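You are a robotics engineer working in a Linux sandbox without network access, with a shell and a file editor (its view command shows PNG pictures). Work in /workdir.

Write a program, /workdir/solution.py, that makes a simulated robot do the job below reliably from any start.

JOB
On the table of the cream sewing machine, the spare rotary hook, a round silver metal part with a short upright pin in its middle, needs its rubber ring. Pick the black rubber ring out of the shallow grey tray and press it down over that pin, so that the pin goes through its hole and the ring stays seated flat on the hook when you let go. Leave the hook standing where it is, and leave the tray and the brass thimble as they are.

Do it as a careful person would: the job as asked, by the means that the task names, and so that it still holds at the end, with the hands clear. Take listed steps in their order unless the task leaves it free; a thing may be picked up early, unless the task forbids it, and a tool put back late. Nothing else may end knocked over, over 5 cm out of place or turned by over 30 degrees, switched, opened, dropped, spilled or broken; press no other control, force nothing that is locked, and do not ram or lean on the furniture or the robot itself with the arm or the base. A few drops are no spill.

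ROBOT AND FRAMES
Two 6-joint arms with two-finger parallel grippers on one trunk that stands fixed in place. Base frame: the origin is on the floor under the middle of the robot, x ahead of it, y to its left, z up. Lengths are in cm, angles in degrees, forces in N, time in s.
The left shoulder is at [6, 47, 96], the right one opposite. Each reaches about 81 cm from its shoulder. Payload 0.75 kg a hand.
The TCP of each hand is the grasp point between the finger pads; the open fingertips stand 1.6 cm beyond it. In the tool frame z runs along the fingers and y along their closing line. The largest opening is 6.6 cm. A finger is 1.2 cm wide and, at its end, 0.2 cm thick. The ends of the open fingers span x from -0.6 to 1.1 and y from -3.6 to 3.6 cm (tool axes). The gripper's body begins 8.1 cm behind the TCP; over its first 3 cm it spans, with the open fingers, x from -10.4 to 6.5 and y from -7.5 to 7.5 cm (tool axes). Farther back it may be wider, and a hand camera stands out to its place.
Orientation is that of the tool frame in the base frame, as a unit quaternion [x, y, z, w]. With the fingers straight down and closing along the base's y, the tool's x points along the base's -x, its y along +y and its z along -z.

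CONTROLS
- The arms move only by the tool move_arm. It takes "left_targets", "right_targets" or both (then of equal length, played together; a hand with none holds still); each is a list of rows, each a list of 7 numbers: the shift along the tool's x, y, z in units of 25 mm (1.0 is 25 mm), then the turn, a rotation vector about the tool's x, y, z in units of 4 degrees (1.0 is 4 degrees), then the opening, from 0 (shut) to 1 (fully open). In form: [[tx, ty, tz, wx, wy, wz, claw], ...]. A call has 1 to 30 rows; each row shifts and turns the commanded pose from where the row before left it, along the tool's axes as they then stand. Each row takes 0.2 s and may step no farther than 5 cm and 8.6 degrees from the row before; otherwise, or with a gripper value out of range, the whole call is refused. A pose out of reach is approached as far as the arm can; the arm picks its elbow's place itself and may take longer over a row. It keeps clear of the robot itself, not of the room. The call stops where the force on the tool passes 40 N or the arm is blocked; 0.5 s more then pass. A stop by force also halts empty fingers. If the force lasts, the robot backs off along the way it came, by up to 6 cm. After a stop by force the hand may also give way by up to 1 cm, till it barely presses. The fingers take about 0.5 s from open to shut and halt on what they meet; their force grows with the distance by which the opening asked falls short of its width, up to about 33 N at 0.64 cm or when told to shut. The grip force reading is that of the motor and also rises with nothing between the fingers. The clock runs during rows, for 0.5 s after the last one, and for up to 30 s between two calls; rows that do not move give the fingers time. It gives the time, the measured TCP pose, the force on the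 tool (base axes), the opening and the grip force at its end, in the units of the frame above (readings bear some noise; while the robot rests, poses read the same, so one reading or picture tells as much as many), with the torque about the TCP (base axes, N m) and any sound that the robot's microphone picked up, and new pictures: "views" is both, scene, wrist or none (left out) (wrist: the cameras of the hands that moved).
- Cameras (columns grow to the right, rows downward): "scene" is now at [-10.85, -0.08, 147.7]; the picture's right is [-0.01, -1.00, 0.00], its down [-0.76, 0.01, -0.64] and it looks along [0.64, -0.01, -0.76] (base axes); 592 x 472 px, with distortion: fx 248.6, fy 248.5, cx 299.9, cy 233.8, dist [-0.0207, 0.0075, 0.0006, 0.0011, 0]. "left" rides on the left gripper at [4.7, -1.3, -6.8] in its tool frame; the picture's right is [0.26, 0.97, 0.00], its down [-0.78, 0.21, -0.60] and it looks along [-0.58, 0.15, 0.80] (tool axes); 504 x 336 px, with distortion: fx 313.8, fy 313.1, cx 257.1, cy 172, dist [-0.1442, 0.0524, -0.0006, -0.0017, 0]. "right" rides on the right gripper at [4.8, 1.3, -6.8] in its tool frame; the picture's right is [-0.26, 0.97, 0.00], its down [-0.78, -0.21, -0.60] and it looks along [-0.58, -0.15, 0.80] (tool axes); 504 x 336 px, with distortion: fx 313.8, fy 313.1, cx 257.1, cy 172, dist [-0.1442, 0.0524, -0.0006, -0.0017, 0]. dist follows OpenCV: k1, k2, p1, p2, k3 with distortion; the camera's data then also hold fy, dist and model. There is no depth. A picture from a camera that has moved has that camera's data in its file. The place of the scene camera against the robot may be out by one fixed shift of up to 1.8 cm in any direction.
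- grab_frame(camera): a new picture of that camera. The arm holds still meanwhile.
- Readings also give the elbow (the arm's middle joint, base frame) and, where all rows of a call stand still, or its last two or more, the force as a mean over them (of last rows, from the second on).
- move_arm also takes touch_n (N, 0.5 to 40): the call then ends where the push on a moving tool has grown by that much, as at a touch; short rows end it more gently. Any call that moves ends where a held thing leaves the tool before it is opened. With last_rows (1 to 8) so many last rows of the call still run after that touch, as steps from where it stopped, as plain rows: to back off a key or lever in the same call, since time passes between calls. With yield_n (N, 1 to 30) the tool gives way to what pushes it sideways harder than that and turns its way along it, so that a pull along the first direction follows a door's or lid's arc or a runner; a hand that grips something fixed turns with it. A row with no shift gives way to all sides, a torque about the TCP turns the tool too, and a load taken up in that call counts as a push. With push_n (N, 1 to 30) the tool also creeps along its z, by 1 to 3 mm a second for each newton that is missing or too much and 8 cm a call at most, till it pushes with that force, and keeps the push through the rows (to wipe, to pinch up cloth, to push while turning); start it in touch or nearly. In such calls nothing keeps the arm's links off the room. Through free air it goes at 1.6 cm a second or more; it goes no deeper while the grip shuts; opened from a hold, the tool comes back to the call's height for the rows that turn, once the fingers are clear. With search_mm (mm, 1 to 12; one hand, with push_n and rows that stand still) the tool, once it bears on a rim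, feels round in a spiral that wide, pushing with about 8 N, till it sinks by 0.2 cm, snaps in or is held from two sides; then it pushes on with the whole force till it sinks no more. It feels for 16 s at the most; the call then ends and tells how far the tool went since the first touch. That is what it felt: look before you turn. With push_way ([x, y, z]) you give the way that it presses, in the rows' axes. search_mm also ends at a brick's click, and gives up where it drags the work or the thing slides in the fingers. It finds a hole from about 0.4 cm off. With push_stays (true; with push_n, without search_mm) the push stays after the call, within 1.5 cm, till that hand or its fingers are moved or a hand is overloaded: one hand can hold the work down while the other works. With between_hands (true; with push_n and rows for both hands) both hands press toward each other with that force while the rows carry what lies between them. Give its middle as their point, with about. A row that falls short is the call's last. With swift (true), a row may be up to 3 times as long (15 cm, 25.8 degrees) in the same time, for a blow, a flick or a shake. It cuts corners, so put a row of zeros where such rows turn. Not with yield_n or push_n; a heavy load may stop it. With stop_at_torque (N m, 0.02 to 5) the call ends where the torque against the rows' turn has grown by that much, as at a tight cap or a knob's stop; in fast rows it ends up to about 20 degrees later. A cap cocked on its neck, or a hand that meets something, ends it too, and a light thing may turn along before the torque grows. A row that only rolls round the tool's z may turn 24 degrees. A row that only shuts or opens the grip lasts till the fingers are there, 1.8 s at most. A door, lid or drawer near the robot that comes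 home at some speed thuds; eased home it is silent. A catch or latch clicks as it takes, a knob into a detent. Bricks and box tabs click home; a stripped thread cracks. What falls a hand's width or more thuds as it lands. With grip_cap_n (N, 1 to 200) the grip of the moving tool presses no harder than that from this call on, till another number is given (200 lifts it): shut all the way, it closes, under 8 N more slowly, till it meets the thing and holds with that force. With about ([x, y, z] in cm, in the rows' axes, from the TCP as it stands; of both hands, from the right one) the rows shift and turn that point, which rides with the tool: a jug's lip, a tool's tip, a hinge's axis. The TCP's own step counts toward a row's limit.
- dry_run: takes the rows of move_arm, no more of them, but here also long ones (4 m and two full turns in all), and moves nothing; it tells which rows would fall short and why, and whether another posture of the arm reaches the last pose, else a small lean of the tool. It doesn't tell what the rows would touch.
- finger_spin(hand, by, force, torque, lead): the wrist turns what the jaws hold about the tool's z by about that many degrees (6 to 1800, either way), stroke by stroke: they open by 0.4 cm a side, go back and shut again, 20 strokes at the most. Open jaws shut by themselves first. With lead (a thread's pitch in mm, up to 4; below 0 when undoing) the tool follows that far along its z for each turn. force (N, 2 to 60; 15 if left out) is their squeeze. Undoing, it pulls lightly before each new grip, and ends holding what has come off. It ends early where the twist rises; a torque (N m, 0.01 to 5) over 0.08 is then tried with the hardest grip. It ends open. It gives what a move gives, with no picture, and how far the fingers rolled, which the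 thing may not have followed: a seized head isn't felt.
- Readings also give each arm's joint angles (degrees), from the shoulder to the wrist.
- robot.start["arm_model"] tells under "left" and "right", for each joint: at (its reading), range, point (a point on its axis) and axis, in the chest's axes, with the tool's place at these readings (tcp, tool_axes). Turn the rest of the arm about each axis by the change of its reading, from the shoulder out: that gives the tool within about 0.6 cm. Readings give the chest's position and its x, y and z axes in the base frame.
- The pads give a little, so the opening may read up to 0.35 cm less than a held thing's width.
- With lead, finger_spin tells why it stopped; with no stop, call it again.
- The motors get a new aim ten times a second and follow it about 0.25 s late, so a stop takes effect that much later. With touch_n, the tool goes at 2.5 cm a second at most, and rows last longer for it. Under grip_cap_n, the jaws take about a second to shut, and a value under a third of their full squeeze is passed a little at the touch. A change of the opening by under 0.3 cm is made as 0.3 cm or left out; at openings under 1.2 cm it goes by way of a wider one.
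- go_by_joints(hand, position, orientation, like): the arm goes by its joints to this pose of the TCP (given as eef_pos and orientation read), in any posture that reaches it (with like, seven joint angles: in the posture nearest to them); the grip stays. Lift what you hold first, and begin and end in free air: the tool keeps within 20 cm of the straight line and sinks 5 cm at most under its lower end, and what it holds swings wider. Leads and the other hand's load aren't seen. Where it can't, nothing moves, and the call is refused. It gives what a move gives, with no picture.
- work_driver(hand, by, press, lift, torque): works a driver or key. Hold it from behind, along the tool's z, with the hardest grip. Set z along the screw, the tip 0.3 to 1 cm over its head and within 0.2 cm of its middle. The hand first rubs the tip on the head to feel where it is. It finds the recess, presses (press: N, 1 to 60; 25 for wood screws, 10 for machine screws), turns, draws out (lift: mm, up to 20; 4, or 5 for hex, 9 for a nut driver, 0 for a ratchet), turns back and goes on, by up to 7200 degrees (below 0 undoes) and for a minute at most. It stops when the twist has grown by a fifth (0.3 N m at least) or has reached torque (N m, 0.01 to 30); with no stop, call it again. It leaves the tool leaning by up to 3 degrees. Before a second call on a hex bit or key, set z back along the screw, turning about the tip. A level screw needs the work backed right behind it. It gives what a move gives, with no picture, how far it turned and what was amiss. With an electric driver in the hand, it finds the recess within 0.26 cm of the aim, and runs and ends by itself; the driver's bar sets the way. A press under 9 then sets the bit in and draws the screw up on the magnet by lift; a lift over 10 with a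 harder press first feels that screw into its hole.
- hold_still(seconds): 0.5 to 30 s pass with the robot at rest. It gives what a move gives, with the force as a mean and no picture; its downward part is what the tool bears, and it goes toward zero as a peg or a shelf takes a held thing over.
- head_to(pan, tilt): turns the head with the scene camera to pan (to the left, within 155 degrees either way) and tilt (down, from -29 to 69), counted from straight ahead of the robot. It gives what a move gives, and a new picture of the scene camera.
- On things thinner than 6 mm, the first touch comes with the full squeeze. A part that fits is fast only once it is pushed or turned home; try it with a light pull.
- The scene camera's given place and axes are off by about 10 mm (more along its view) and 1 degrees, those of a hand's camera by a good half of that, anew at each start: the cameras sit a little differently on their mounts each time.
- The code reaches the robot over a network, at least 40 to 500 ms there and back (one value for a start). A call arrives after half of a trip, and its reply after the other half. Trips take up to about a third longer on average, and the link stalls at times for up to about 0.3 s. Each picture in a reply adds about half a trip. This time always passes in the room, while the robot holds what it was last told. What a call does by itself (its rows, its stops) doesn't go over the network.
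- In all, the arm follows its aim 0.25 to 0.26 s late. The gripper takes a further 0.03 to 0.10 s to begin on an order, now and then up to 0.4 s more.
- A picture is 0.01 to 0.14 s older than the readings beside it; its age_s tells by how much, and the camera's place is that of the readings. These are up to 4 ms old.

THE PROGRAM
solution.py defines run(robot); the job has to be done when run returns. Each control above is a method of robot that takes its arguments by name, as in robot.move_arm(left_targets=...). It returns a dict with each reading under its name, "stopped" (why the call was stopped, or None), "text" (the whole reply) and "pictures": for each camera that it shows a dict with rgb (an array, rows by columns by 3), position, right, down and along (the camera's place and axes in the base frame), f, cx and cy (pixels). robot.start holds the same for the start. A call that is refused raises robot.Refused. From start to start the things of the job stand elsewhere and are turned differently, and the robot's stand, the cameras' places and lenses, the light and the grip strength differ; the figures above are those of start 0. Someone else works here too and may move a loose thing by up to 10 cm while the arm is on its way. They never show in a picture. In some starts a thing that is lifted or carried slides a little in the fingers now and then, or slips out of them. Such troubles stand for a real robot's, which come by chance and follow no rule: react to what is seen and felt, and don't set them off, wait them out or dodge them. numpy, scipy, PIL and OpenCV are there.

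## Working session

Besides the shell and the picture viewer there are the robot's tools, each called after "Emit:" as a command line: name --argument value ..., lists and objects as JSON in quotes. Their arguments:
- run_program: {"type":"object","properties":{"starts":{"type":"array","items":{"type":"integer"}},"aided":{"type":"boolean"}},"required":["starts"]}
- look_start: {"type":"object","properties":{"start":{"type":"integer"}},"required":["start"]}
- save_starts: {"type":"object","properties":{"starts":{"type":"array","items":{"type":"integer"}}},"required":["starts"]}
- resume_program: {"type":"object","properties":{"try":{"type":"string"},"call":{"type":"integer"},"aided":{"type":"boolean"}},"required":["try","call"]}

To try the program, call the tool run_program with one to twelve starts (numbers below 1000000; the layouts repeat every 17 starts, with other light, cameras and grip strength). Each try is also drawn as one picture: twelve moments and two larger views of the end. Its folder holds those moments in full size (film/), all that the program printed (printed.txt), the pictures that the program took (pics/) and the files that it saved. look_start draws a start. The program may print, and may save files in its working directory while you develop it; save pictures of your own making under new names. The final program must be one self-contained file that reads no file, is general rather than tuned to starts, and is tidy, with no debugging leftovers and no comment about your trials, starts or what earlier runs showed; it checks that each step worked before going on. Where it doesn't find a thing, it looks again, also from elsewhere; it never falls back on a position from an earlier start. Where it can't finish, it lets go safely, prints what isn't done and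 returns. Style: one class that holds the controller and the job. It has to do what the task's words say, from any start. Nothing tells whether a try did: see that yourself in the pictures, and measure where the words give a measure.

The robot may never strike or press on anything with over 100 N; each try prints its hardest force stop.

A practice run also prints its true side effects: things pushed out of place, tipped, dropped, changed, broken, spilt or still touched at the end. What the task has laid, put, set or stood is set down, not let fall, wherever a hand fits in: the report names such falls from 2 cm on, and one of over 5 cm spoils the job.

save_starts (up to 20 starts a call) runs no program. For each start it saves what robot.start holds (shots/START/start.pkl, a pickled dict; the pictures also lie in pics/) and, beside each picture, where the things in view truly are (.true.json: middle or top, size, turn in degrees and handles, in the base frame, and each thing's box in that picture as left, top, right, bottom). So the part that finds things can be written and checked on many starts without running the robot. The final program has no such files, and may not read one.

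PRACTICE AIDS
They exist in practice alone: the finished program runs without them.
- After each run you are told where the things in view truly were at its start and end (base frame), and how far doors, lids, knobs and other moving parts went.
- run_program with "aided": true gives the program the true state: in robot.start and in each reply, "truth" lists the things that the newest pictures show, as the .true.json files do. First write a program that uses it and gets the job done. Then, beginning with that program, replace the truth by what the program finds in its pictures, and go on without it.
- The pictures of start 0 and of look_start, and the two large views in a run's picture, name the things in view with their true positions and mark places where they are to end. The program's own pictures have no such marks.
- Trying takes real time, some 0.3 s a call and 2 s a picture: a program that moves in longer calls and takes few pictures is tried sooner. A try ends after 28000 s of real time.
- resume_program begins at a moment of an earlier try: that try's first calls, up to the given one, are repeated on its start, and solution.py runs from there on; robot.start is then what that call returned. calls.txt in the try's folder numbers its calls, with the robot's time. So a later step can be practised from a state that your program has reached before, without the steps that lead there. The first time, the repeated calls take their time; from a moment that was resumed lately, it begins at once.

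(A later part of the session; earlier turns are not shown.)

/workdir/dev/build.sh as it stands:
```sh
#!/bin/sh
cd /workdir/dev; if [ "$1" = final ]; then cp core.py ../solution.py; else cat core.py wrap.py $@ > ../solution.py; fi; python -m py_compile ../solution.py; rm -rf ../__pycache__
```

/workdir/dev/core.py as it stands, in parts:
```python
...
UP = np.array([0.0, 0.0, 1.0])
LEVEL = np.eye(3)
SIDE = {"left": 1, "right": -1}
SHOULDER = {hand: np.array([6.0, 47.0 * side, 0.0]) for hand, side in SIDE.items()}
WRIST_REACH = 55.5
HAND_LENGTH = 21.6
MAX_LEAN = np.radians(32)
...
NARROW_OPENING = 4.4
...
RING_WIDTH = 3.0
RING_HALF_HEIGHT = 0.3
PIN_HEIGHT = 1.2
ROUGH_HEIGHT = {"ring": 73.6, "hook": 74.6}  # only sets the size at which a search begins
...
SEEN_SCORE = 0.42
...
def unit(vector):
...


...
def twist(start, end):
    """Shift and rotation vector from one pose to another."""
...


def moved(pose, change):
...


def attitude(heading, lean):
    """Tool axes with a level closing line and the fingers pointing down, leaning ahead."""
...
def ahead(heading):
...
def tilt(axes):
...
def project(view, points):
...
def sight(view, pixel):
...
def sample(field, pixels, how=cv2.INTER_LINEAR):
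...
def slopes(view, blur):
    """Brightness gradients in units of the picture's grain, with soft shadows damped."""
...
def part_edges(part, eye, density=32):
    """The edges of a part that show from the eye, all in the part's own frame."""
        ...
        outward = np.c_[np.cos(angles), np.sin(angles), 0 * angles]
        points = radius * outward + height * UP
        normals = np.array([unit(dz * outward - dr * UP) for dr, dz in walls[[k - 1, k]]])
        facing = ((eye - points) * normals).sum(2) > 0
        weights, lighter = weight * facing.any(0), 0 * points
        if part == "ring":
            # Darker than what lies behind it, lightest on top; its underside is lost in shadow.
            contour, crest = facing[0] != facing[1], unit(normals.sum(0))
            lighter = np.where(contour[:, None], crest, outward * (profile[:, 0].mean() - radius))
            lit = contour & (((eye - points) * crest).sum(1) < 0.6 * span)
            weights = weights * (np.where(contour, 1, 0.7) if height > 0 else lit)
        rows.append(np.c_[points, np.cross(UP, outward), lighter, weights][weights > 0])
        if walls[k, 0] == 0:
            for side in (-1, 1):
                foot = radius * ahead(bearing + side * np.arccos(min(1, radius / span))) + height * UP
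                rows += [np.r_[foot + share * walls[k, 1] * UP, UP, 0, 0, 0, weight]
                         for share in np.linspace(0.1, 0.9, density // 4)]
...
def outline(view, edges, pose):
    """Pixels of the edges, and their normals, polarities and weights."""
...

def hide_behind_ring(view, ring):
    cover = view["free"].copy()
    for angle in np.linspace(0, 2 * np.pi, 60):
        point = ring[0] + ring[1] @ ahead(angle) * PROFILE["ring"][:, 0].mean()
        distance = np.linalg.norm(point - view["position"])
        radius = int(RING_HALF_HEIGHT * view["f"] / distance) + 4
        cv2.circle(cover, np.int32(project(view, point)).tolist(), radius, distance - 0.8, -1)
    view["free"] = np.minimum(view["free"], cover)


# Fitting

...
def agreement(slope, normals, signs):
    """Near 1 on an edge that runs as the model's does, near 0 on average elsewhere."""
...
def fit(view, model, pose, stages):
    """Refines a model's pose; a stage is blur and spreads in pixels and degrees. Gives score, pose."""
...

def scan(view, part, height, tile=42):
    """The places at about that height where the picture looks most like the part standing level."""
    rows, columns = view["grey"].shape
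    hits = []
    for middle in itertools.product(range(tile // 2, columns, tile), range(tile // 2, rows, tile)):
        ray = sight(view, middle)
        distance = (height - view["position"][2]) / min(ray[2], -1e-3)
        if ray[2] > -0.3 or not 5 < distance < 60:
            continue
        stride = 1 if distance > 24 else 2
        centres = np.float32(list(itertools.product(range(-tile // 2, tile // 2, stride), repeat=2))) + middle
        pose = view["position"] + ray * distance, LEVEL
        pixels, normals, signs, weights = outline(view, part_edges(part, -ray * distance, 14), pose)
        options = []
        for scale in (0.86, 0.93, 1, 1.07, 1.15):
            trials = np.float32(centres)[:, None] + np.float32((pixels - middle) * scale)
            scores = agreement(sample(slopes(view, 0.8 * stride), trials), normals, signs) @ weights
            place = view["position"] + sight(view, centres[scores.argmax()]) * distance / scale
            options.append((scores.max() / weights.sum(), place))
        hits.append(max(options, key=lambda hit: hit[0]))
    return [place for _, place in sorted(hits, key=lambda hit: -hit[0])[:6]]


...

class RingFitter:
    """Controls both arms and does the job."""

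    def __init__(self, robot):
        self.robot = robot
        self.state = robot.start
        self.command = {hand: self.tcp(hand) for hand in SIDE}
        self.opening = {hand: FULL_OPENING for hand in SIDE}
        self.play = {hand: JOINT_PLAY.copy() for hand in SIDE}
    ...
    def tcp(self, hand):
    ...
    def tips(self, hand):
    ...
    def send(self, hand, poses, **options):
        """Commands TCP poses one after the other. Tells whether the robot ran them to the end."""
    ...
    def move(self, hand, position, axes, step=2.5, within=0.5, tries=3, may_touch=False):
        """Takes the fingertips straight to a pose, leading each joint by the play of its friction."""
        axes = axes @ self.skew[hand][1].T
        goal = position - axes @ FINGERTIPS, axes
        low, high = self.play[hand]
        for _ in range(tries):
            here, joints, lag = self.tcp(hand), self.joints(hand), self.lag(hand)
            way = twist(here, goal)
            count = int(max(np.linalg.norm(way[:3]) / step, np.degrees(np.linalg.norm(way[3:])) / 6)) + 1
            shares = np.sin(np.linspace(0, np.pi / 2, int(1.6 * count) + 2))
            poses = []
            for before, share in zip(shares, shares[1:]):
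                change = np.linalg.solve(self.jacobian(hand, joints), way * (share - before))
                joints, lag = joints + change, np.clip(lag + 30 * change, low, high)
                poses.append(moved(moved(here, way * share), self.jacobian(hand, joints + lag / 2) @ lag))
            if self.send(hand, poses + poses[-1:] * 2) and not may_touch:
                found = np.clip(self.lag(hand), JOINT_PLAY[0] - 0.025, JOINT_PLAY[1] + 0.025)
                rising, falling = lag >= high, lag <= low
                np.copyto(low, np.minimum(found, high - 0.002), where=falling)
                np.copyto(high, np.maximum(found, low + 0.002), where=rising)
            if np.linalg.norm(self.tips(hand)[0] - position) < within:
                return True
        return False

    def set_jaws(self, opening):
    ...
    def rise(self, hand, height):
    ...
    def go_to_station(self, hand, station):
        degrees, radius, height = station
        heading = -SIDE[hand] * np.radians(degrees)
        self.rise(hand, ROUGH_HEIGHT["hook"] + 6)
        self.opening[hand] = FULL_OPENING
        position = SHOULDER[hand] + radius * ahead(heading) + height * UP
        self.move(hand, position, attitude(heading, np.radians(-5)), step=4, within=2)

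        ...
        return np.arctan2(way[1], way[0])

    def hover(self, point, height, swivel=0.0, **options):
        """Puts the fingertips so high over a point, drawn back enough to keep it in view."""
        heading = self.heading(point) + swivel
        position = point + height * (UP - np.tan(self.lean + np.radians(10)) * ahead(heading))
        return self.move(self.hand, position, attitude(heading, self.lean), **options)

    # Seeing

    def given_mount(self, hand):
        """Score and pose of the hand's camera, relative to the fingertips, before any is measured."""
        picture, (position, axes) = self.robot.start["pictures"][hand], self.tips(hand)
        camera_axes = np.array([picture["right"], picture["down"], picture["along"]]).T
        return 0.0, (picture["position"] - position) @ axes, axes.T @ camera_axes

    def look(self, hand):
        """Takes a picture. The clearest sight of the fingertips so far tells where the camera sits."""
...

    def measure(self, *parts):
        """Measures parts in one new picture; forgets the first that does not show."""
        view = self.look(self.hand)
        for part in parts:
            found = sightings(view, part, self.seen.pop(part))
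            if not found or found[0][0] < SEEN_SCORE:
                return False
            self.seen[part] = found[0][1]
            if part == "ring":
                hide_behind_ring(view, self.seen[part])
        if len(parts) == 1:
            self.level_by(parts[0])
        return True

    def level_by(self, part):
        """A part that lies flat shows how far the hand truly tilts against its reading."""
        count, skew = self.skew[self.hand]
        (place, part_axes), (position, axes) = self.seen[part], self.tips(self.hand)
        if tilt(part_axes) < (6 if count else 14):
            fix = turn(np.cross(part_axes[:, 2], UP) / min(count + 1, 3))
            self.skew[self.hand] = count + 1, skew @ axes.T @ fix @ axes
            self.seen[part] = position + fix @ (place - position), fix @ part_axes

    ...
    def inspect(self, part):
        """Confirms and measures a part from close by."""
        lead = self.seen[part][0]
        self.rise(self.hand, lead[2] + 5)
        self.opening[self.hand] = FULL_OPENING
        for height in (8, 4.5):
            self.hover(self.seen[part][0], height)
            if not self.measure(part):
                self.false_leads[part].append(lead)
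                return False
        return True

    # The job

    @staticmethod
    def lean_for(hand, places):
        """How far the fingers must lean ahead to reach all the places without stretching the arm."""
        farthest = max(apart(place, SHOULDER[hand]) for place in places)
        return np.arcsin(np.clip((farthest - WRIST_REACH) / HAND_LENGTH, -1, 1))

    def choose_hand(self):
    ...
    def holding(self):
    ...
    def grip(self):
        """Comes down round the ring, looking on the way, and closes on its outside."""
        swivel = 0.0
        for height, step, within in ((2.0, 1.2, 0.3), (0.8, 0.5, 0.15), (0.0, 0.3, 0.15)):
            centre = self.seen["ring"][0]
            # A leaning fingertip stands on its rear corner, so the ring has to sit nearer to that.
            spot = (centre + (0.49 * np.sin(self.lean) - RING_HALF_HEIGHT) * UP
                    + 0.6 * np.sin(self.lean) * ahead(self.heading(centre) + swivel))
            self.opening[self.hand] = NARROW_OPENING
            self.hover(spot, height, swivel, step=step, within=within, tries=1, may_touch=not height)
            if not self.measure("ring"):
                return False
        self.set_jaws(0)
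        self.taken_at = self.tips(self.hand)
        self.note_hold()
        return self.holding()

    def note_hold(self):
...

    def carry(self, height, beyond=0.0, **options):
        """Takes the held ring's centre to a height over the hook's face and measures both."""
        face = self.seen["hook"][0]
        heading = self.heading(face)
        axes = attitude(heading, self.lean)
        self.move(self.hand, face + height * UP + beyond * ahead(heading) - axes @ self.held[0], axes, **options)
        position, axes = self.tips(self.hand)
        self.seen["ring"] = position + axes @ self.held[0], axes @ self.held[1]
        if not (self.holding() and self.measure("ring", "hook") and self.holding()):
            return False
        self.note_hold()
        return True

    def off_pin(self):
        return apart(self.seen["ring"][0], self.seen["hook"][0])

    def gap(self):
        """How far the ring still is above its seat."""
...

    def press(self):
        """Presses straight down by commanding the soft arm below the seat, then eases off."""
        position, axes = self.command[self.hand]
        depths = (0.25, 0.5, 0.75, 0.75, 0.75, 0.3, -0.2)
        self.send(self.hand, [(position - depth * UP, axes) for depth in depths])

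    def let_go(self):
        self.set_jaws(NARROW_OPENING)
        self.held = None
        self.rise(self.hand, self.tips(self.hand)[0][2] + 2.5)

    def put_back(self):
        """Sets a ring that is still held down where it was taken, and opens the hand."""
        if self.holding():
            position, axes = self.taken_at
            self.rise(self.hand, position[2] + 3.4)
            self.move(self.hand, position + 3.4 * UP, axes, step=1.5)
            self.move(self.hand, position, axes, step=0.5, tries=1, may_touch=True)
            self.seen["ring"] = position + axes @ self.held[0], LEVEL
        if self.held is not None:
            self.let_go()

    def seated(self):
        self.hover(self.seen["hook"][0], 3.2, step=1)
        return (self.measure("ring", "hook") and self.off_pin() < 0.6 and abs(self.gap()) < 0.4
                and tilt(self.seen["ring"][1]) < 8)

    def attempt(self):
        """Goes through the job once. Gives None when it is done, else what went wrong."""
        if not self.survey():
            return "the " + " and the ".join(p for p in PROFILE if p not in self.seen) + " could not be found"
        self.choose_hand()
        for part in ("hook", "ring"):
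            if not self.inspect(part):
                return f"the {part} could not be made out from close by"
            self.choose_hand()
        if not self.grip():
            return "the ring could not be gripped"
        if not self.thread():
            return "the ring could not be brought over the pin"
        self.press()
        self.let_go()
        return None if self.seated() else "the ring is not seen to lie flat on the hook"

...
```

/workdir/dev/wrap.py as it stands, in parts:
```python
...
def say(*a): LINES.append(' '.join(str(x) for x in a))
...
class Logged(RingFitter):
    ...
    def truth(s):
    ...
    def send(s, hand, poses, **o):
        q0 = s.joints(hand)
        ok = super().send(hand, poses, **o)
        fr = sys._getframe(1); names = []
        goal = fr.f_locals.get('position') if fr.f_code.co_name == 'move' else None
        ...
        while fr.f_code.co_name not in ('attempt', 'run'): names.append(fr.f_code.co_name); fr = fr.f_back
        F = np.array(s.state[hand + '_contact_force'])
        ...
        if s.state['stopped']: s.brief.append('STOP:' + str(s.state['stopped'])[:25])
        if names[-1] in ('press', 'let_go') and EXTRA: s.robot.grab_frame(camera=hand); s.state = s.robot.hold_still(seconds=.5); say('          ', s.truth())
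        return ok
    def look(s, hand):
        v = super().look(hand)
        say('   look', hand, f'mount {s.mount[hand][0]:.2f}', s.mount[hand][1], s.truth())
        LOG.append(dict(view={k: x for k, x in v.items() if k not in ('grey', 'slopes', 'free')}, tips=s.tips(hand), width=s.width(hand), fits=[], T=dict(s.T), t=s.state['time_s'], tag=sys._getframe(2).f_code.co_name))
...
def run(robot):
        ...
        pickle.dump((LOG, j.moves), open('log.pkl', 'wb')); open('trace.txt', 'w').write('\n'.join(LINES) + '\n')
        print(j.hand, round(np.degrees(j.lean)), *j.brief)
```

```bash
cd /workdir/runs && head -64 012_start10/trace.txt | cut -c1-170 | sed 's/mount.*|/|/'; echo; grep -A8 -m1 -E "^[0-9.]+ . press" 012_start0/trace.txt | cut -c1-150; grep -A4 seated 012_start0/trace.txt | grep -E "^     "; grep -B6 -m1 ATTEMPT 012_start13/trace.txt | cut -c1-170
```

```text
3.6 l survey.go_to_station [31.22 24.37 96.58] err [-0.05  0.12  0.58] lag [-0.  -1.1  0.3 -0.4 -0.3 -0.1] F 19 3 w 6.61  
   look left | ring [54.0, -7.4, 73.7] 0 hook [36.1, 0.2]
     ring 0.70 (other 0.33) [53.2  -4.73 73.66] [ 0.5 -3.6]
     hook 0.40 (other 0.35) [54.91 -6.68 71.61] [-4.4  7.1]
9.9 r survey.go_to_station [ 31.23 -24.44  96.52] err [-0.04 -0.19  0.52] lag [ 0.2 -1.1  0.2  0.1  0.2 -0. ] F 16 1 w 6.61  
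   look right | ring [54.0, -7.4, 73.7] 0 hook [36.1, 0.2]
     ring 0.63 (other 0.23) [53.02 -8.53 74.1 ] [1.6 1.6]
     hook 0.44 (other 0.40) [ 49.9  -35.48  76.  ] [-11.8  -0.8]
15.2 l survey.go_to_station [23.   17.58 96.09] err [-0.    0.03  0.09] lag [-0.1  0.7 -0.7  0.2  0.4 -0.2] F 17 -5 w 6.61  
   look left | ring [54.0, -7.4, 73.7] 0 hook [36.1, 0.2]
     ring 0.67 (other 0.37) [52.9  -4.6  74.93] [ 1.1 -1.1]
     hook 0.64 (other 0.45) [37.05  1.13 73.88] [-3.7  1.6]
20.9 l choose_hand.go_to_station [28.19 31.91 98.23] err [-0.19  0.01  0.23] lag [ 0.2 -0.7  0.5 -0.3 -0.1  0.3] F 13 -1 w 6.61  
25.6 r inspect.hover [34.27 -2.47 82.71] err [0.23 0.08 0.11] lag [ 0.2  0.2  0.   0.7 -0.6 -0.5] F 15 3 w 6.61  
   look right | ring [54.0, -7.4, 73.7] 0 hook [36.1, 0.2]
     hook 0.62 (other 0.37) [35.91 -0.11 74.68] [ 1.5 -0.4]
28.6 r inspect.hover [34.87 -2.49 79.49] err [ 0.23 -0.02  0.28] lag [-0.1  0.5  0.   1.  -0.5 -0.5] F 6 4 w 6.61  
   look right | ring [54.0, -7.4, 73.7] 0 hook [36.1, 0.2]
     hook 0.62 (other 0.35) [36.02 -0.17 74.8 ] [0.4 0.4]
33.0 r inspect.hover [49.31 -8.34 81.32] err [-0.31 -0.31 -0.28] lag [-0.   0.7 -0.7 -0.2  0.   0.5] F 11 3 w 6.61  
34.5 r inspect.hover [49.74 -7.93 81.66] err [0.13 0.1  0.06] lag [ 0.2  0.5 -0.4 -0.4 -0.4  0.5] F 18 2 w 6.61  
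   look right | ring [54.0, -7.4, 73.7] 0 hook [36.1, 0.2]
     ring 0.79 (other 0.64) [53.78 -7.76 73.85] [-0.4 -1.7]
     in hand [-0.05 -2.57  8.4 ] corner above floor 7.94
37.1 r inspect.hover [51.55 -9.15 78.49] err [-0.09  0.43  0.15] lag [-0.2  0.6 -0.3  0.4 -0.1 -0.2] F 6 4 w 6.61  
   look right | ring [54.0, -7.4, 73.7] 0 hook [36.1, 0.2]
     ring 0.90 (other 0.75) [69.28 14.69 74.26] [ 2.3 19.6]
     in hand [-25.18   7.06  14.72] corner above floor 4.35
39.7 r choose_hand.go_to_station.rise [51.43 -9.38 79.68] err [-0.13 -0.23 -0.92] lag [-0.1 -2.2  0.2 -0.4 -0.5  0.3] F 9 -8 w 6.61  
41.1 r choose_hand.go_to_station.rise [51.66 -9.14 80.83] err [0.11 0.   0.23] lag [ 0.2 -2.1  0.5 -0.1 -0.3  0.1] F 23 -4 w 6.61  
45.6 r choose_hand.go_to_station [ 28.35 -31.99  98.52] err [-0.04 -0.09  0.52] lag [ 0.1 -0.5  0.1 -0.3  0.5  0.3] F 11 1 w 6.61  
61.2 l grip.hover [67.97 15.07 76.02] err [ 0.01 -0.29 -0.2 ] lag [-0.2 -0.2  0.9 -0.6 -1.   0.2] F 37 4 w 4.41  
   look left | ring [54.0, -7.4, 73.7] 0 hook [36.1, 0.2]
     ring 0.73 (other 0.47) [78.45 24.09 74.5 ] [18.2  4.8]
     in hand [-3.66 12.8   4.  ] corner above floor 1.56
65.0 l grip.hover [70.16 17.25 76.18] err [-7.9  -6.96  0.92] lag [  -7.6 -141.9  287.9   -0.7 -146.1   -0.2] F 8 4 w 4.41  
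   look left | ring [54.0, -7.4, 73.7] 0 hook [36.1, 0.2]
     ring 0.68 (other 0.68) [86.84 28.06 72.35] [26.7 16. ]
     in hand [-7.03 16.82  8.79] corner above floor 3.87
80.1 l grip.hover [70.65 17.44 75.87] err [-16.49 -10.55   3.56] lag [-13.6 -34.5  74.2  -0.9 -38.9  -1.4] F 11 4 w 4.41  
   look left | ring [54.0, -7.4, 73.7] 0 hook [36.1, 0.2]
     ring 0.78 (other 0.36) [101.53  34.22  67.34] [16.4 25.2]
     in hand [-13.21  28.34  18.15] corner above floor 8.56
83.5 l grip.set_jaws [70.73 17.57 75.91]  lag [-13.6 -34.6  74.5  -0.5 -38.9  -1.5] F 5 4 w 0.0  
ATTEMPT the ring could not be gripped left 32.0
85.5 l put_back.let_go.set_jaws [70.71 17.61 75.87]  lag [-13.6 -33.9  73.1  -0.4 -38.3  -1.4] F 11 0 w 4.38  
88.4 l put_back.let_go.rise [52.7  11.83 80.08] err [-18.01  -5.78   1.71] lag [-14.4  24.8 -46.7  -2.   21.3   1. ] F 13 -8 w 4.38  
95.9 l put_back.let_go.rise [53.1  11.59 83.41] err [-17.61  -6.02   5.04] lag [-14.5  27.7 -47.5  -1.5  21.    0.4] F 20 2 w 4.38  
103.8 l put_back.let_go.rise [52.51 12.01 80.43] err [-18.2   -5.59   2.06] lag [-14.4  27.4 -48.   -2.6  21.9   1.3] F 20 3 w 4.38  
105.2 r choose_hand.go_to_station [ 28.27 -32.08  98.07] err [-0.11 -0.18  0.07] lag [ 0.3  1.1 -0.3 -0.1  0.5  0.4] F 3 2 w 6.61  
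110.0 l inspect.hover [11.7   7.4  85.08] err [-20.46   1.49   2.27] lag [-30.9  15.7 -19.1  72.3  -3.7 -86.1] F 15 -5 w 6.54  
114.7 l inspect.hover [12.93  7.79 84.68] err [-19.23   1.87   1.87] lag [-29.5  17.9 -21.4  65.2   0.3 -77.8] F 15 2 w 6.54  
118.9 l inspect.hover [13.05  7.17 85.02] err [-19.11   1.25   2.21] lag [-29.4  17.7 -20.8  74.4  -0.7 -87. ] F 13 3 w 6.54  
   look left | ring [54.0, -7.4, 73.7] 0 hook [36.1, 0.2]
     hook 0.59 (other 0.47) [36.45  0.32 74.88] [-0.2 -1.1]
122.6 l inspect.hover [ 6.71  6.93 83.99] err [-27.5    3.41   4.56] lag [ -43.1   26.5  -31.1  232.3   -9.9 -252.7] F 17 9 w 6.61  
128.7 l inspect.hover [ 7.14  6.64 84.06] err [-27.07   3.12   4.63] lag [ -42.8   26.1  -30.4  179.1  -11.4 -199.1] F 13 6 w 6.58  
134.7 l inspect.hover [ 7.07  6.67 84.07] err [-27.13   3.15   4.63] lag [ -42.7   26.1  -30.7  195.1  -11.4 -214.9] F 15 4 w 6.58  
   look left | ring [54.0, -7.4, 73.7] 0 hook [36.1, 0.2]
     hook 0.48 (other 0.11) [43.34 -2.63 78.18] [4.9 1.4]
137.1 r choose_hand.go_to_station [ 28.29 -31.89  97.68] err [-0.09  0.01 -0.32] lag [ 0.3  0.8 -0.6  0.1 -0.1  0.3] F 8 -1 w 6.61  
151.2 l inspect.hover [71.76 21.15 79.36] err [-22.62 -14.03   4.02] lag [-27.1 -13.4  44.1   2.9  29.3  -7.9] F 35 2 w 6.54  
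156.4 l inspect.hover [71.61 20.17 79.83] err [-22.77 -15.     4.49] lag [-40.1  -7.5  40.9  11.1  31.8 -12.8] F 28 3 w 6.54  
162.1 l inspect.hover [69.51 19.6  80.31] err [-24.88 -15.58   4.97] lag [-15.9 -70.4 152.3  -1.5  80.4  -3.7] F 36 2 w 6.54  

75.1 r press [ 30.34 -14.79  74.52]  lag [ 0.1 -0.4  0.7  1.1 -0.1 -0.9] F 1 1 w 2.99  
           | ring [30.6, -14.9, 74.9] 0 hook [30.6, -14.9]
78.5 r let_go.set_jaws [ 30.34 -14.83  74.52]  lag [ 0.1 -0.4  0.7  1.  -0.2 -0.9] F 5 0 w 4.4  
           | ring [30.6, -14.9, 74.9] 0 hook [30.6, -14.9]
82.2 r let_go.rise [ 30.38 -14.71  77.11] err [0.04 0.12 0.1 ] lag [ 0.1 -1.6 -0.1  0.8 -0.1 -0.6] F 10 -10 w 4.4  
           | ring [30.6, -14.9, 74.9] 0 hook [30.6, -14.9]
85.8 r seated.hover [ 29.68 -15.6   78.19] err [0.13 0.09 0.05] lag [ 0.3 -1.7  0.7  0.7 -0.  -0.4] F 16 -8 w 4.4  
   look right mount 0.99 [ 4.61  1.7  -9.  ] | ring [30.6, -14.9, 74.9] 0 hook [30.6, -14.9]
     ring 0.78 (other 0.25) [ 30.32 -14.84  75.03] [ 0.8 -0.6]
     ring 0.78 (other 0.25) [ 30.32 -14.84  75.03] [ 0.8 -0.6]
     hook 0.68 (other 0.35) [ 30.17 -14.92  75.42] [-6.1 -7.3]
     ring-hook [ 0.15  0.08 -0.39] true [0.  0.  0.3]
     ring 0.75 (other 0.26) [ 30.53 -14.91  74.97] [-1.4 -0.8]
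     hook 0.72 (other 0.00) [ 30.3  -14.97  75.62] [-1.2  0.3]
     ring-hook [ 0.23  0.05 -0.64] true [-0.1 -0.2  0.3]
     ring 0.78 (other 0.25) [ 30.39 -15.11  75.02] [-1.2 -1. ]
     hook 0.72 (other 0.21) [ 30.36 -15.17  75.25] [-5.5  0.5]
     ring-hook [ 0.03  0.06 -0.23] true [0.  0.  0.3]
     ring 0.81 (other 0.24) [ 30.39 -15.08  74.92] [-0.9 -0.2]
     hook 0.76 (other 0.28) [ 30.44 -15.07  74.99] [-9.1 -6.3]
     ring-hook [-0.05 -0.01 -0.07] true [0.1 0.1 0.3]
     hook 0.70 (other 0.16) [36.58 -5.85 74.71] [-1.6 -0.2]
     ring-hook [ 0.06 -0.15  1.82] true [ 0.  -0.1  2. ]
     in hand [ 0.21 -0.03 -0.15] corner above floor 0.05
82.6 l thread.carry [36.47 -5.89 74.77] err [-0.26  0.16 -0.2 ] lag [ 0.   0.8  0.3  0.4 -0.6 -0.3] F 18 8 w 2.99  
   look left mount 0.90 [ 3.98 -1.36 -6.93] | ring [35.7, -7.2, 74.9] 0 hook [35.8, -7.3]
     ring 0.41 (other 0.21) [36.31 -5.67 74.83] [-0.1 -0.6]
ATTEMPT the ring could not be brought over the pin left 25.844669830089973
```

```bash
cd /workdir/dev && python - <<'E'
import pickle
for r in ('012_start10','012_start9','012_start13','012_start0'):
    L=pickle.load(open(f'../runs/{r}/log.pkl','rb'))[0]
    print(r,' '.join(f"{i}{l['tag'][:2]}"+''.join('/%.2f'%f[0][0] if f else '/-' for p,e,f in l['fits']) for i,l in enumerate(L[:22])))
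E
grep -m3 -E "stopped" ../runs/012_start9/trace.txt | cut -c1-330; grep -E "^     ring " ../runs/012_start9/trace.txt | head -6
```

```text
012_start10 0at/0.70/0.40 1at/0.63/0.44 2at/0.67/0.64 3in/0.62 4in/0.62 5in/0.79 6in/0.90 7gr/0.73 8gr/0.68 9gr/0.78 10in/0.59 11in/0.48 12in/0.59 13in/0.92 14gr/0.99 15gr/0.68 16gr/0.57 17in/0.41 18at/0.22 19at/0.41 20at/0.22 21at/0.47
012_start9 0at/0.69/0.74 1in/0.77 2in/0.81 3in/0.83 4in/0.96 5gr/0.46 6gr/0.86 7gr/0.90 8in/0.59 9in/0.56 10in/0.57 11in/0.76 12gr/0.43 13gr/0.48 14gr/0.66 15in/0.00 16at/- 17at/0.42 18at/- 19at/0.59 20at/- 21at/0.40
012_start13 0at/0.68/0.43 1at/0.70/0.58 2at/0.70/0.45 3at/0.70/0.63 4in/0.58 5in/0.63 6in/0.79 7in/0.75 8gr/0.81 9gr/0.82 10gr/0.79 11ca/0.80/0.72 12ca/0.79/0.70 13ca/0.79/0.65 14ca/0.79/0.71 15ca/0.79/0.70 16ca/0.41 17in/0.58 18in/0.64 19in/0.88 20in/0.42 21at/0.43
012_start0 0at/0.65/0.46 1at/0.65/0.76 2in/0.77 3in/0.72 4in/0.86 5in/0.87 6gr/0.83 7gr/0.79 8gr/0.73 9ca/0.93/0.78 10ca/0.92/0.76 11ca/0.87/0.83 12ca/0.85/0.85 13ca/0.88/0.79 14ca/0.70/0.78 15se/0.78/0.68 16in/0.78 17in/0.81 18in/0.80 19in/0.80 20gr/0.79 21gr/0.77
55.3 r grip.hover [ 72.02 -27.2   73.14] err [-9.39 -0.99  4.32] lag [ 0. -0. -0.  0.  0. -0.] F 8 1 w 4.4 stopped in row 8 (right hand): the force on the tool passed its limit at 40 N (the readings are from after the stop); the commanded pose is now the measured one 
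     ring 0.69 (other 0.39) [47.48  0.65 72.11] [4.5 1.2]
     ring 0.83 (other 0.34) [49.1   1.45 73.15] [1.4 0.6]
     ring 0.96 (other 0.83) [ 62.28 -26.99  74.34] [  2.5 -15.5]
     ring 0.46 (other 0.28) [ 75.4  -26.59  71.18] [14.3  5.6]
     ring 0.86 (other 0.19) [ 81.1  -26.29  68.86] [25.6 14.1]
     ring 0.90 (other 0.48) [ 82.95 -26.36  67.64] [25.  14.6]
```

```bash
cd /workdir/dev && python show.py 3 full all 012_start10:6:7 012_start9:4:5 012_start13:11:12 012_start13:15:17 012_start0:15:16
```

```text
(no output)
```

View /tmp/a.png

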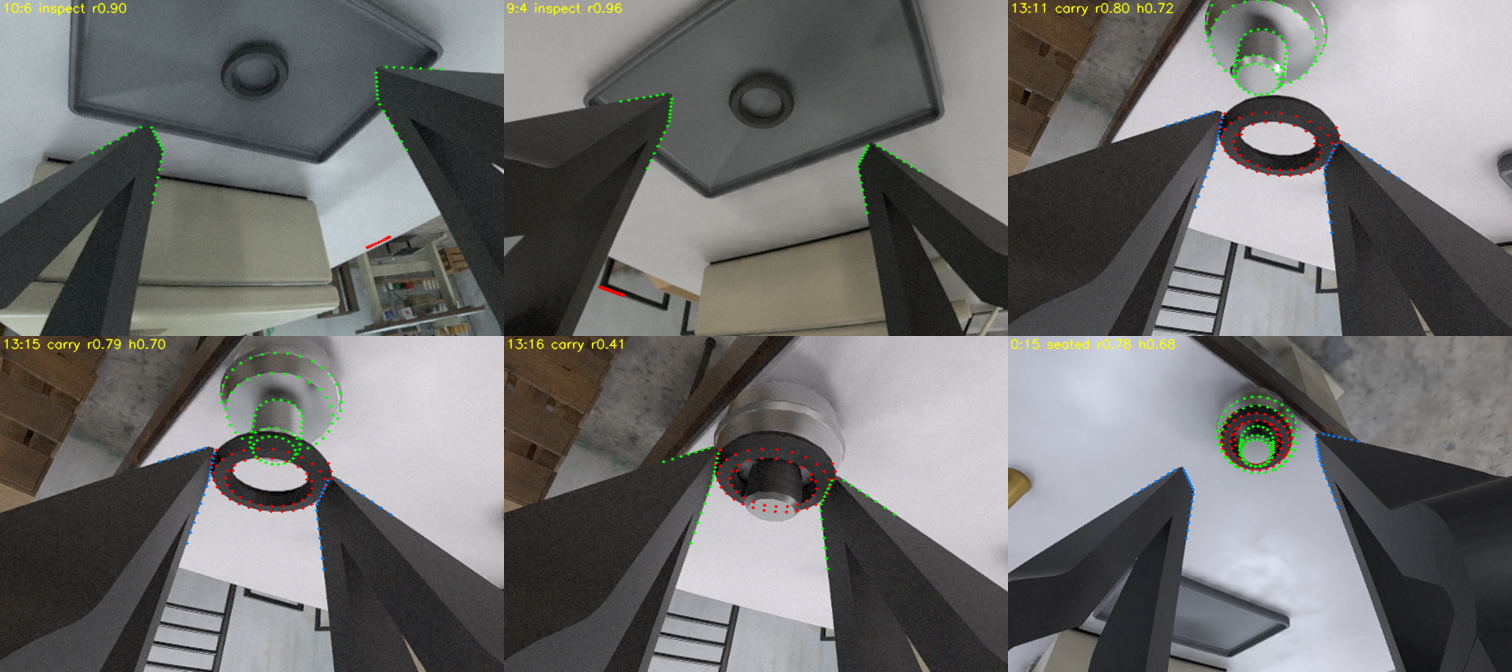

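```bash
cd /workdir && cat > solution.py <<'E'
def run(robot):
    def show(r): print({k:r[k] for k in ('stopped','left_eef_pos')}, [k for k in r if not k.startswith(('left','right'))], r['text'].split('time_s')[0])
    show(robot.move_arm(left_targets=[[0,0,-1.8,0,0,0,1]]*14))
    show(robot.move_arm(left_targets=[[0,0,0,0,0,0,1]]*2))
    show(robot.move_arm(left_targets=[[0,0,1.6,0,0,0,1]]*2))
    show(robot.move_arm(left_targets=[[0,0,1.6,0,0,0,1]]*2))
E
```

```text
(no output)
```

Emit:
run_program --starts '[0]' --aided true

```text
start 0: the program ran to its end; ended at 5 s after 4 calls; force stops 0; side effects: none; picture: runs/013_start0/film.png
truly, at the start (base frame, cm): new winder tyre middle [49.0, -7.7, 73.7], turned -90.0 degrees; new rotary hook middle [30.6, -14.9, 74.4], turned -157.0 degrees; new thimble middle [42.0, -23.7, 74.0], turned -90.0 degrees; coverstitch machine foot lifter middle [64.9, -1.3, 92.2], turned to 70.0 degrees (shut 0.0, open 70.0); label tray middle [49.0, -7.7, 73.5], turned 0.0 degrees; coverstitch machine needle bar middle [67.0, -10.0, 88.6], slid to 0.0 (shut 0.0, open 2.4); coverstitch machine presser foot middle [67.0, -8.5, 86.3], slid to 1.2 (shut 0.0, open 1.2); coverstitch machine feed dog middle [67.0, -9.9, 81.6], slid to 0.0 (shut -0.6, open 0.6); coverstitch machine first tension knob middle [76.0, -14.1, 100.5], turned to 90.0 degrees (shut 0.0, open 180.0)
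truly, at the end (base frame, cm): new winder tyre middle [49.0, -7.7, 73.7], turned -90.0 degrees; new rotary hook middle [30.6, -14.9, 74.4], turned -157.0 degrees; label tray middle [49.0, -7.7, 73.5], turned 0.0 degrees; new thimble middle [42.0, -23.7, 74.0], turned -90.0 degrees; coverstitch machine foot lifter middle [64.9, -1.3, 92.2], turned to 70.0 degrees (shut 0.0, open 70.0); coverstitch machine presser foot middle [67.0, -8.5, 86.3], slid to 1.2 (shut 0.0, open 1.2); coverstitch machine needle bar middle [67.0, -10.0, 88.6], slid to 0.0 (shut 0.0, open 2.4); coverstitch machine feed dog middle [67.0, -9.9, 81.6], slid to 0.0 (shut -0.6, open 0.6); coverstitch machine first tension knob middle [76.0, -14.1, 100.5], turned to 90.0 degrees (shut 0.0, open 180.0)
truly, parts that move: coverstitch machine foot lifter turns from 0 (shut) to 70 (open) degrees: 70 at the start, 70 to 70 on the way, 70 at the end; coverstitch machine needle bar slides from 0 (shut) to 24 (open) mm: 0 at the start, 0 to 0 on the way, 0 at the end; coverstitch machine presser foot slides from 0 (shut) to 12 (open) mm: 12 at the start, 12 to 12 on the way, 12 at the end; coverstitch machine feed dog slides from -6 (shut) to 6 (open) mm: 0 at the start, 0 to 0 on the way, 0 at the end; coverstitch machine first tension knob turns from 0 (shut) to 180 (open) degrees: 90 at the start, 90 to 90 on the way, 90 at the end
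{'stopped': None, 'left_eef_pos': [35.27, 3.63, 106.26]} ['stopped', 'text', 'time_s', 'chest position', 'chest axes', 'head pan, tilt', 'truth', 'pictures'] 
{'stopped': None, 'left_eef_pos': [35.26, 3.64, 106.27]} ['stopped', 'text', 'time_s', 'chest position', 'chest axes', 'head pan, tilt', 'truth', 'pictures'] 
{'stopped': None, 'left_eef_pos': [35.3, 3.59, 96.41]} ['stopped', 'text', 'time_s', 'chest position', 'chest axes', 'head pan, tilt', 'truth', 'pictures'] 
{'stopped': None, 'left_eef_pos': [35.29, 3.7, 90.09]} ['stopped', 'text', 'time_s', 'chest position', 'chest axes', 'head pan, tilt', 'truth', 'pictures']
```

```bash
cd /workdir/dev && python - <<'E'
s=open('core.py').read()
def rep(a,b):
    global s
    assert s.count(a)==1,(s.count(a),a)
    s=s.replace(a,b)
def block(a,b,new):
    global s
    i=s.index(a); j=s.index(b,i); s=s[:i]+new+s[j:]
block('def hide_behind_ring','# Fitting','''def behind(view, part, pose):
    """The view with what the ring, or the hook's pin, covers marked as hidden."""
    if part == "ring":
        size, balls = RING_HALF_HEIGHT, [RING_MEAN_RADIUS * ahead(a) for a in np.linspace(0, 2 * np.pi, 60)]
    else:
        size, balls = PIN_RADIUS, [share * PIN_HEIGHT * UP for share in (0.6, 0.8, 1)]
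    cover = view["free"].copy()
    for ball in pose[0] + balls @ pose[1].T:
        distance = np.linalg.norm(ball - view["position"])
        centre = np.int32(project(view, ball)).tolist()
        cv2.circle(cover, centre, int(size * view["f"] / distance) + 4, distance - 0.8, -1)
    return dict(view, free=np.minimum(view["free"], cover))


''')
rep('RING_HALF_HEIGHT = 0.3\n','RING_MEAN_RADIUS = 1.215\nRING_HALF_HEIGHT = 0.3\nPIN_RADIUS = 0.65\n')
rep('(profile[:, 0].mean() - radius)','(RING_MEAN_RADIUS - radius)')
block('def scan','class RingFitter','''def scan(view, part, height, around, within, tile=42):
    """The places at about that height, near a pixel, that look most like the part standing level."""
    rows, columns = view["grey"].shape
    hits = []
    for middle in itertools.product(range(tile // 2, columns, tile), range(tile // 2, rows, tile)):
        ray = sight(view, middle)
        distance = (height - view["position"][2]) / min(ray[2], -1e-3)
        if ray[2] > -0.3 or not 5 < distance < 60 or np.linalg.norm(around - middle) > within + tile / 2:
            continue
        stride = 1 if distance > 20 else 2
        centres = np.array(list(itertools.product(range(-tile // 2, tile // 2, stride), repeat=2))) + middle
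        pose = view["position"] + ray * distance, LEVEL
        pixels, normals, signs, weights = outline(view, part_edges(part, -ray * distance, 14), pose)
        options = []
        for scale in (0.86, 0.93, 1, 1.07, 1.15):
            trials = np.float32(centres)[:, None] + np.float32((pixels - middle) * scale)
            scores = agreement(sample(slopes(view, 0.8 * stride), trials), normals, signs) @ weights
            place = view["position"] + sight(view, centres[scores.argmax()]) * distance / scale
            options.append((scores.max() / weights.sum(), place))
        hits.append(max(options, key=lambda hit: hit[0]))
    return [place for _, place in sorted(hits, key=lambda hit: -hit[0])[:8]]


def plausible(view, part, pose):
    """Rules out a part seen edge-on, one that leans too much and anything the colour of brass."""
    pixels = project(view, pose[0] + np.array(list(itertools.product((-0.6, 0, 0.6), repeat=3))))
    red, _, blue = sample(view["rgb"], pixels)[0].T + 10.0
    return (unit(view["position"] - pose[0]) @ pose[1][:, 2] > 0.3 and np.median(red / blue) < 1.6
            and tilt(pose[1]) < (50 if part == "ring" else 14))


def sightings(view, part, expected=None):
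    """Scores and poses of what may be the part, near an expected pose or anywhere on the table."""
    fine = [(0.8, 2, 4), (0.8, 0.4, 1)]
    if expected is None:
        places = scan(view, part, ROUGH_HEIGHT[part], np.zeros(2), np.inf)
        seeds = []
    else:
        places = scan(view, part, expected[0][2], project(view, expected[0]), 0.25 * view["f"])
        seeds = [(expected, fine), (expected, [(2.4, 8, 12 if part == "ring" else 2)] + fine)]
    found = []
    for seed, stages in seeds + [((place, LEVEL), fine) for place in places]:
        score, pose = fit(view, lambda eye: part_edges(part, eye), seed, stages)
        slack = 1 + 0.12 * np.linalg.norm(pose[0] - view["position"])
        off = abs(pose[0][2] - ROUGH_HEIGHT[part]) if expected is None else np.linalg.norm(pose[0] - expected[0]) / 1.6
        if off < slack and plausible(view, part, pose):
            found.append((score, pose))
    return sorted(found, key=lambda sighting: -sighting[0])


''')
rep('''        low, high = self.play[hand]
''','''        low, high = self.play[hand]
        if np.linalg.norm(position - HAND_LENGTH * axes[:, 2] - SHOULDER[hand]) > ARM_LENGTH - 1:
            return False
''')
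rep('''            if self.send(hand, poses + poses[-1:] * 2) and not may_touch:
''','''            ran = self.send(hand, poses + poses[-1:] * 2)
            error = np.linalg.norm(self.tips(hand)[0] - position)
            if ran and error > 2:
                # The robot fell short and now counts from where it got to.
                self.command[hand] = moved(self.tcp(hand), twist(goal, poses[-1]))
            elif ran and not may_touch:
''')
rep("if np.linalg.norm(self.tips(hand)[0] - position) < within:","if error < within:")
rep("47.0 * side, 0.0]","47.0 * side, 96.0]")
rep("WRIST_REACH = 55.5\n","ARM_LENGTH = 60.6\nWRIST_REACH = 55.5\n")
rep("position = SHOULDER[hand] + radius * ahead(heading) + height * UP","position = np.r_[SHOULDER[hand][:2], height] + radius * ahead(heading)")
block('    def hover','    # Seeing','''    def hover(self, point, height, swivel=0.0, slope=None, **options):
        """Puts the fingertips so high over a point, drawn back enough to keep it in view."""
        heading = self.heading(point) + swivel
        slope = np.tan(self.lean + np.radians(10)) if slope is None else slope
        return self.move(self.hand, point + height * (UP - slope * ahead(heading)),
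                         attitude(heading, self.lean), **options)

''')
block('    def measure','    def level_by','''    def measure(self, part, view=None):
        """Measures a part near where it should be, and forgets it if it does not show there."""
        view = view or self.look(self.hand)
        expected = self.seen.pop(part)
        for other, pose in self.seen.items():
            view = behind(view, other, pose)
        found = sightings(view, part, expected)
        if found and found[0][0] > SEEN_SCORE:
            self.seen[part] = found[0][1]
        return part in self.seen

''')
block('        for height in (8, 4.5):','    # The job','''        for height, slope in ((12, 1), (7, None), (4, None)):
            if not (self.hover(self.seen[part][0], height, slope=slope, within=1) and self.measure(part)):
                self.seen.pop(part, None)
                self.false_leads[part].append(lead)
                return False
            if slope is None:
                self.level_by(part)
        return True

''')
rep('''            if not self.measure("ring"):
                return False
        self.set_jaws(0)''','''            if not self.measure("ring"):
                return False
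            if height > 1:
                self.level_by("ring")
        self.set_jaws(0)''')
block('    def carry','    def off_pin','''    def carry(self, height, beyond=0.0, **options):
        """Takes the held ring's centre to a height over the hook's face and measures what shows."""
        face = self.seen["hook"][0]
        heading = self.heading(face)
        axes = attitude(heading, self.lean)
        self.move(self.hand, face + height * UP + beyond * ahead(heading) - axes @ self.held[0], axes, **options)
        position, axes = self.tips(self.hand)
        self.seen["ring"] = position + axes @ self.held[0], axes @ self.held[1]
        view = self.look(self.hand)
        if not (self.holding() and self.measure("ring", view)):
            return False
        self.note_hold()
        return height < PIN_HEIGHT or self.measure("hook", view)

''')
block('    def press','    def put_back','''    def press(self):
        """Presses straight down by commanding the soft arm below the seat, then takes the load off."""
        seat, (position, axes) = self.tips(self.hand), self.command[self.hand]
        self.send(self.hand, [(position - depth * UP, axes) for depth in (0.25, 0.5, 0.75, 0.75, 0.75)])
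        self.move(self.hand, seat[0] + 0.05 * UP, seat[1], tries=1, may_touch=True)

    def let_go(self):
        self.set_jaws(NARROW_OPENING + 1)
        self.held = None
        self.rise(self.hand, self.tips(self.hand)[0][2] + 2.5)

''')
block('    def seated','    def attempt','''    def seated(self):
        """Looks whether the ring lies flat, round the pin, at the height of the hook's face."""
        self.lean = max(self.lean_for(self.hand, [self.seen["hook"][0]]), 0)
        return (self.hover(self.seen["hook"][0], 3.2, step=1, within=1) and self.measure("ring")
                and self.off_pin() < 1 and abs(self.gap()) < 0.5 and tilt(self.seen["ring"][1]) < 8)

''')
open('core.py','w').write(s)
s=open('wrap.py').read()
block('    def measure','    def attempt','''    def measure(s, part, view=None):
        ok = super().measure(part, view)
        LOG[-1]['tag'] = tag = sys._getframe(1).f_code.co_name
        if not ok: s.brief.append('LOST:' + tag + ':' + part)
        if ok and tag in ('carry', 'seated', 'send') and (part == 'hook' or s.gap() < 1):
            say('     ring-hook', s.seen['ring'][0] - s.seen['hook'][0], 'true', np.array(s.T['tyre']['centre']) - s.T['hook']['centre'] - .2 * UP if s.T else '')
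        if ok and part == 'ring' and tag in ('carry', 'grip', 'send'):
            p, R = s.tips(s.hand); LINES[-1] += f" in hand {(s.seen['ring'][0] - p) @ R} corner %.2f" % ((p + R[:, 0] * .49)[2] - s.seen['ring'][0][2] + .3)
        return ok
''')
rep("s.robot.grab_frame(camera=hand); s.state = s.robot.hold_still(seconds=.5); say('          ', s.truth())","k = dict(s.seen); 'ring' in k and s.measure('ring'); s.seen = k")
rep("say('   look', hand, f'mount {s.mount[hand][0]:.2f}', s.mount[hand][1], s.truth())","LINES[-1] += s.truth()")
rep("print(j.hand,","print(j.hand, 'mount %.2f' % j.mount[j.hand or 'left'][0],")
open('wrap.py','w').write(s)
E
cat > ed.py <<'E'
class Ed:
    def __init__(s,f): s.f=f; s.s=open(f).read()
    def __enter__(s): return s
    def __exit__(s,t,*a):
        if t is None: open(s.f,'w').write(s.s)
    def rep(s,a,b):
        assert s.s.count(a)==1,(s.s.count(a),a); s.s=s.s.replace(a,b)
    def block(s,a,b,new):
        i=s.s.index(a); j=s.s.index(b,i); s.s=s.s[:i]+new+s.s[j:]
E
./build.sh
```

```text
(no output)
```

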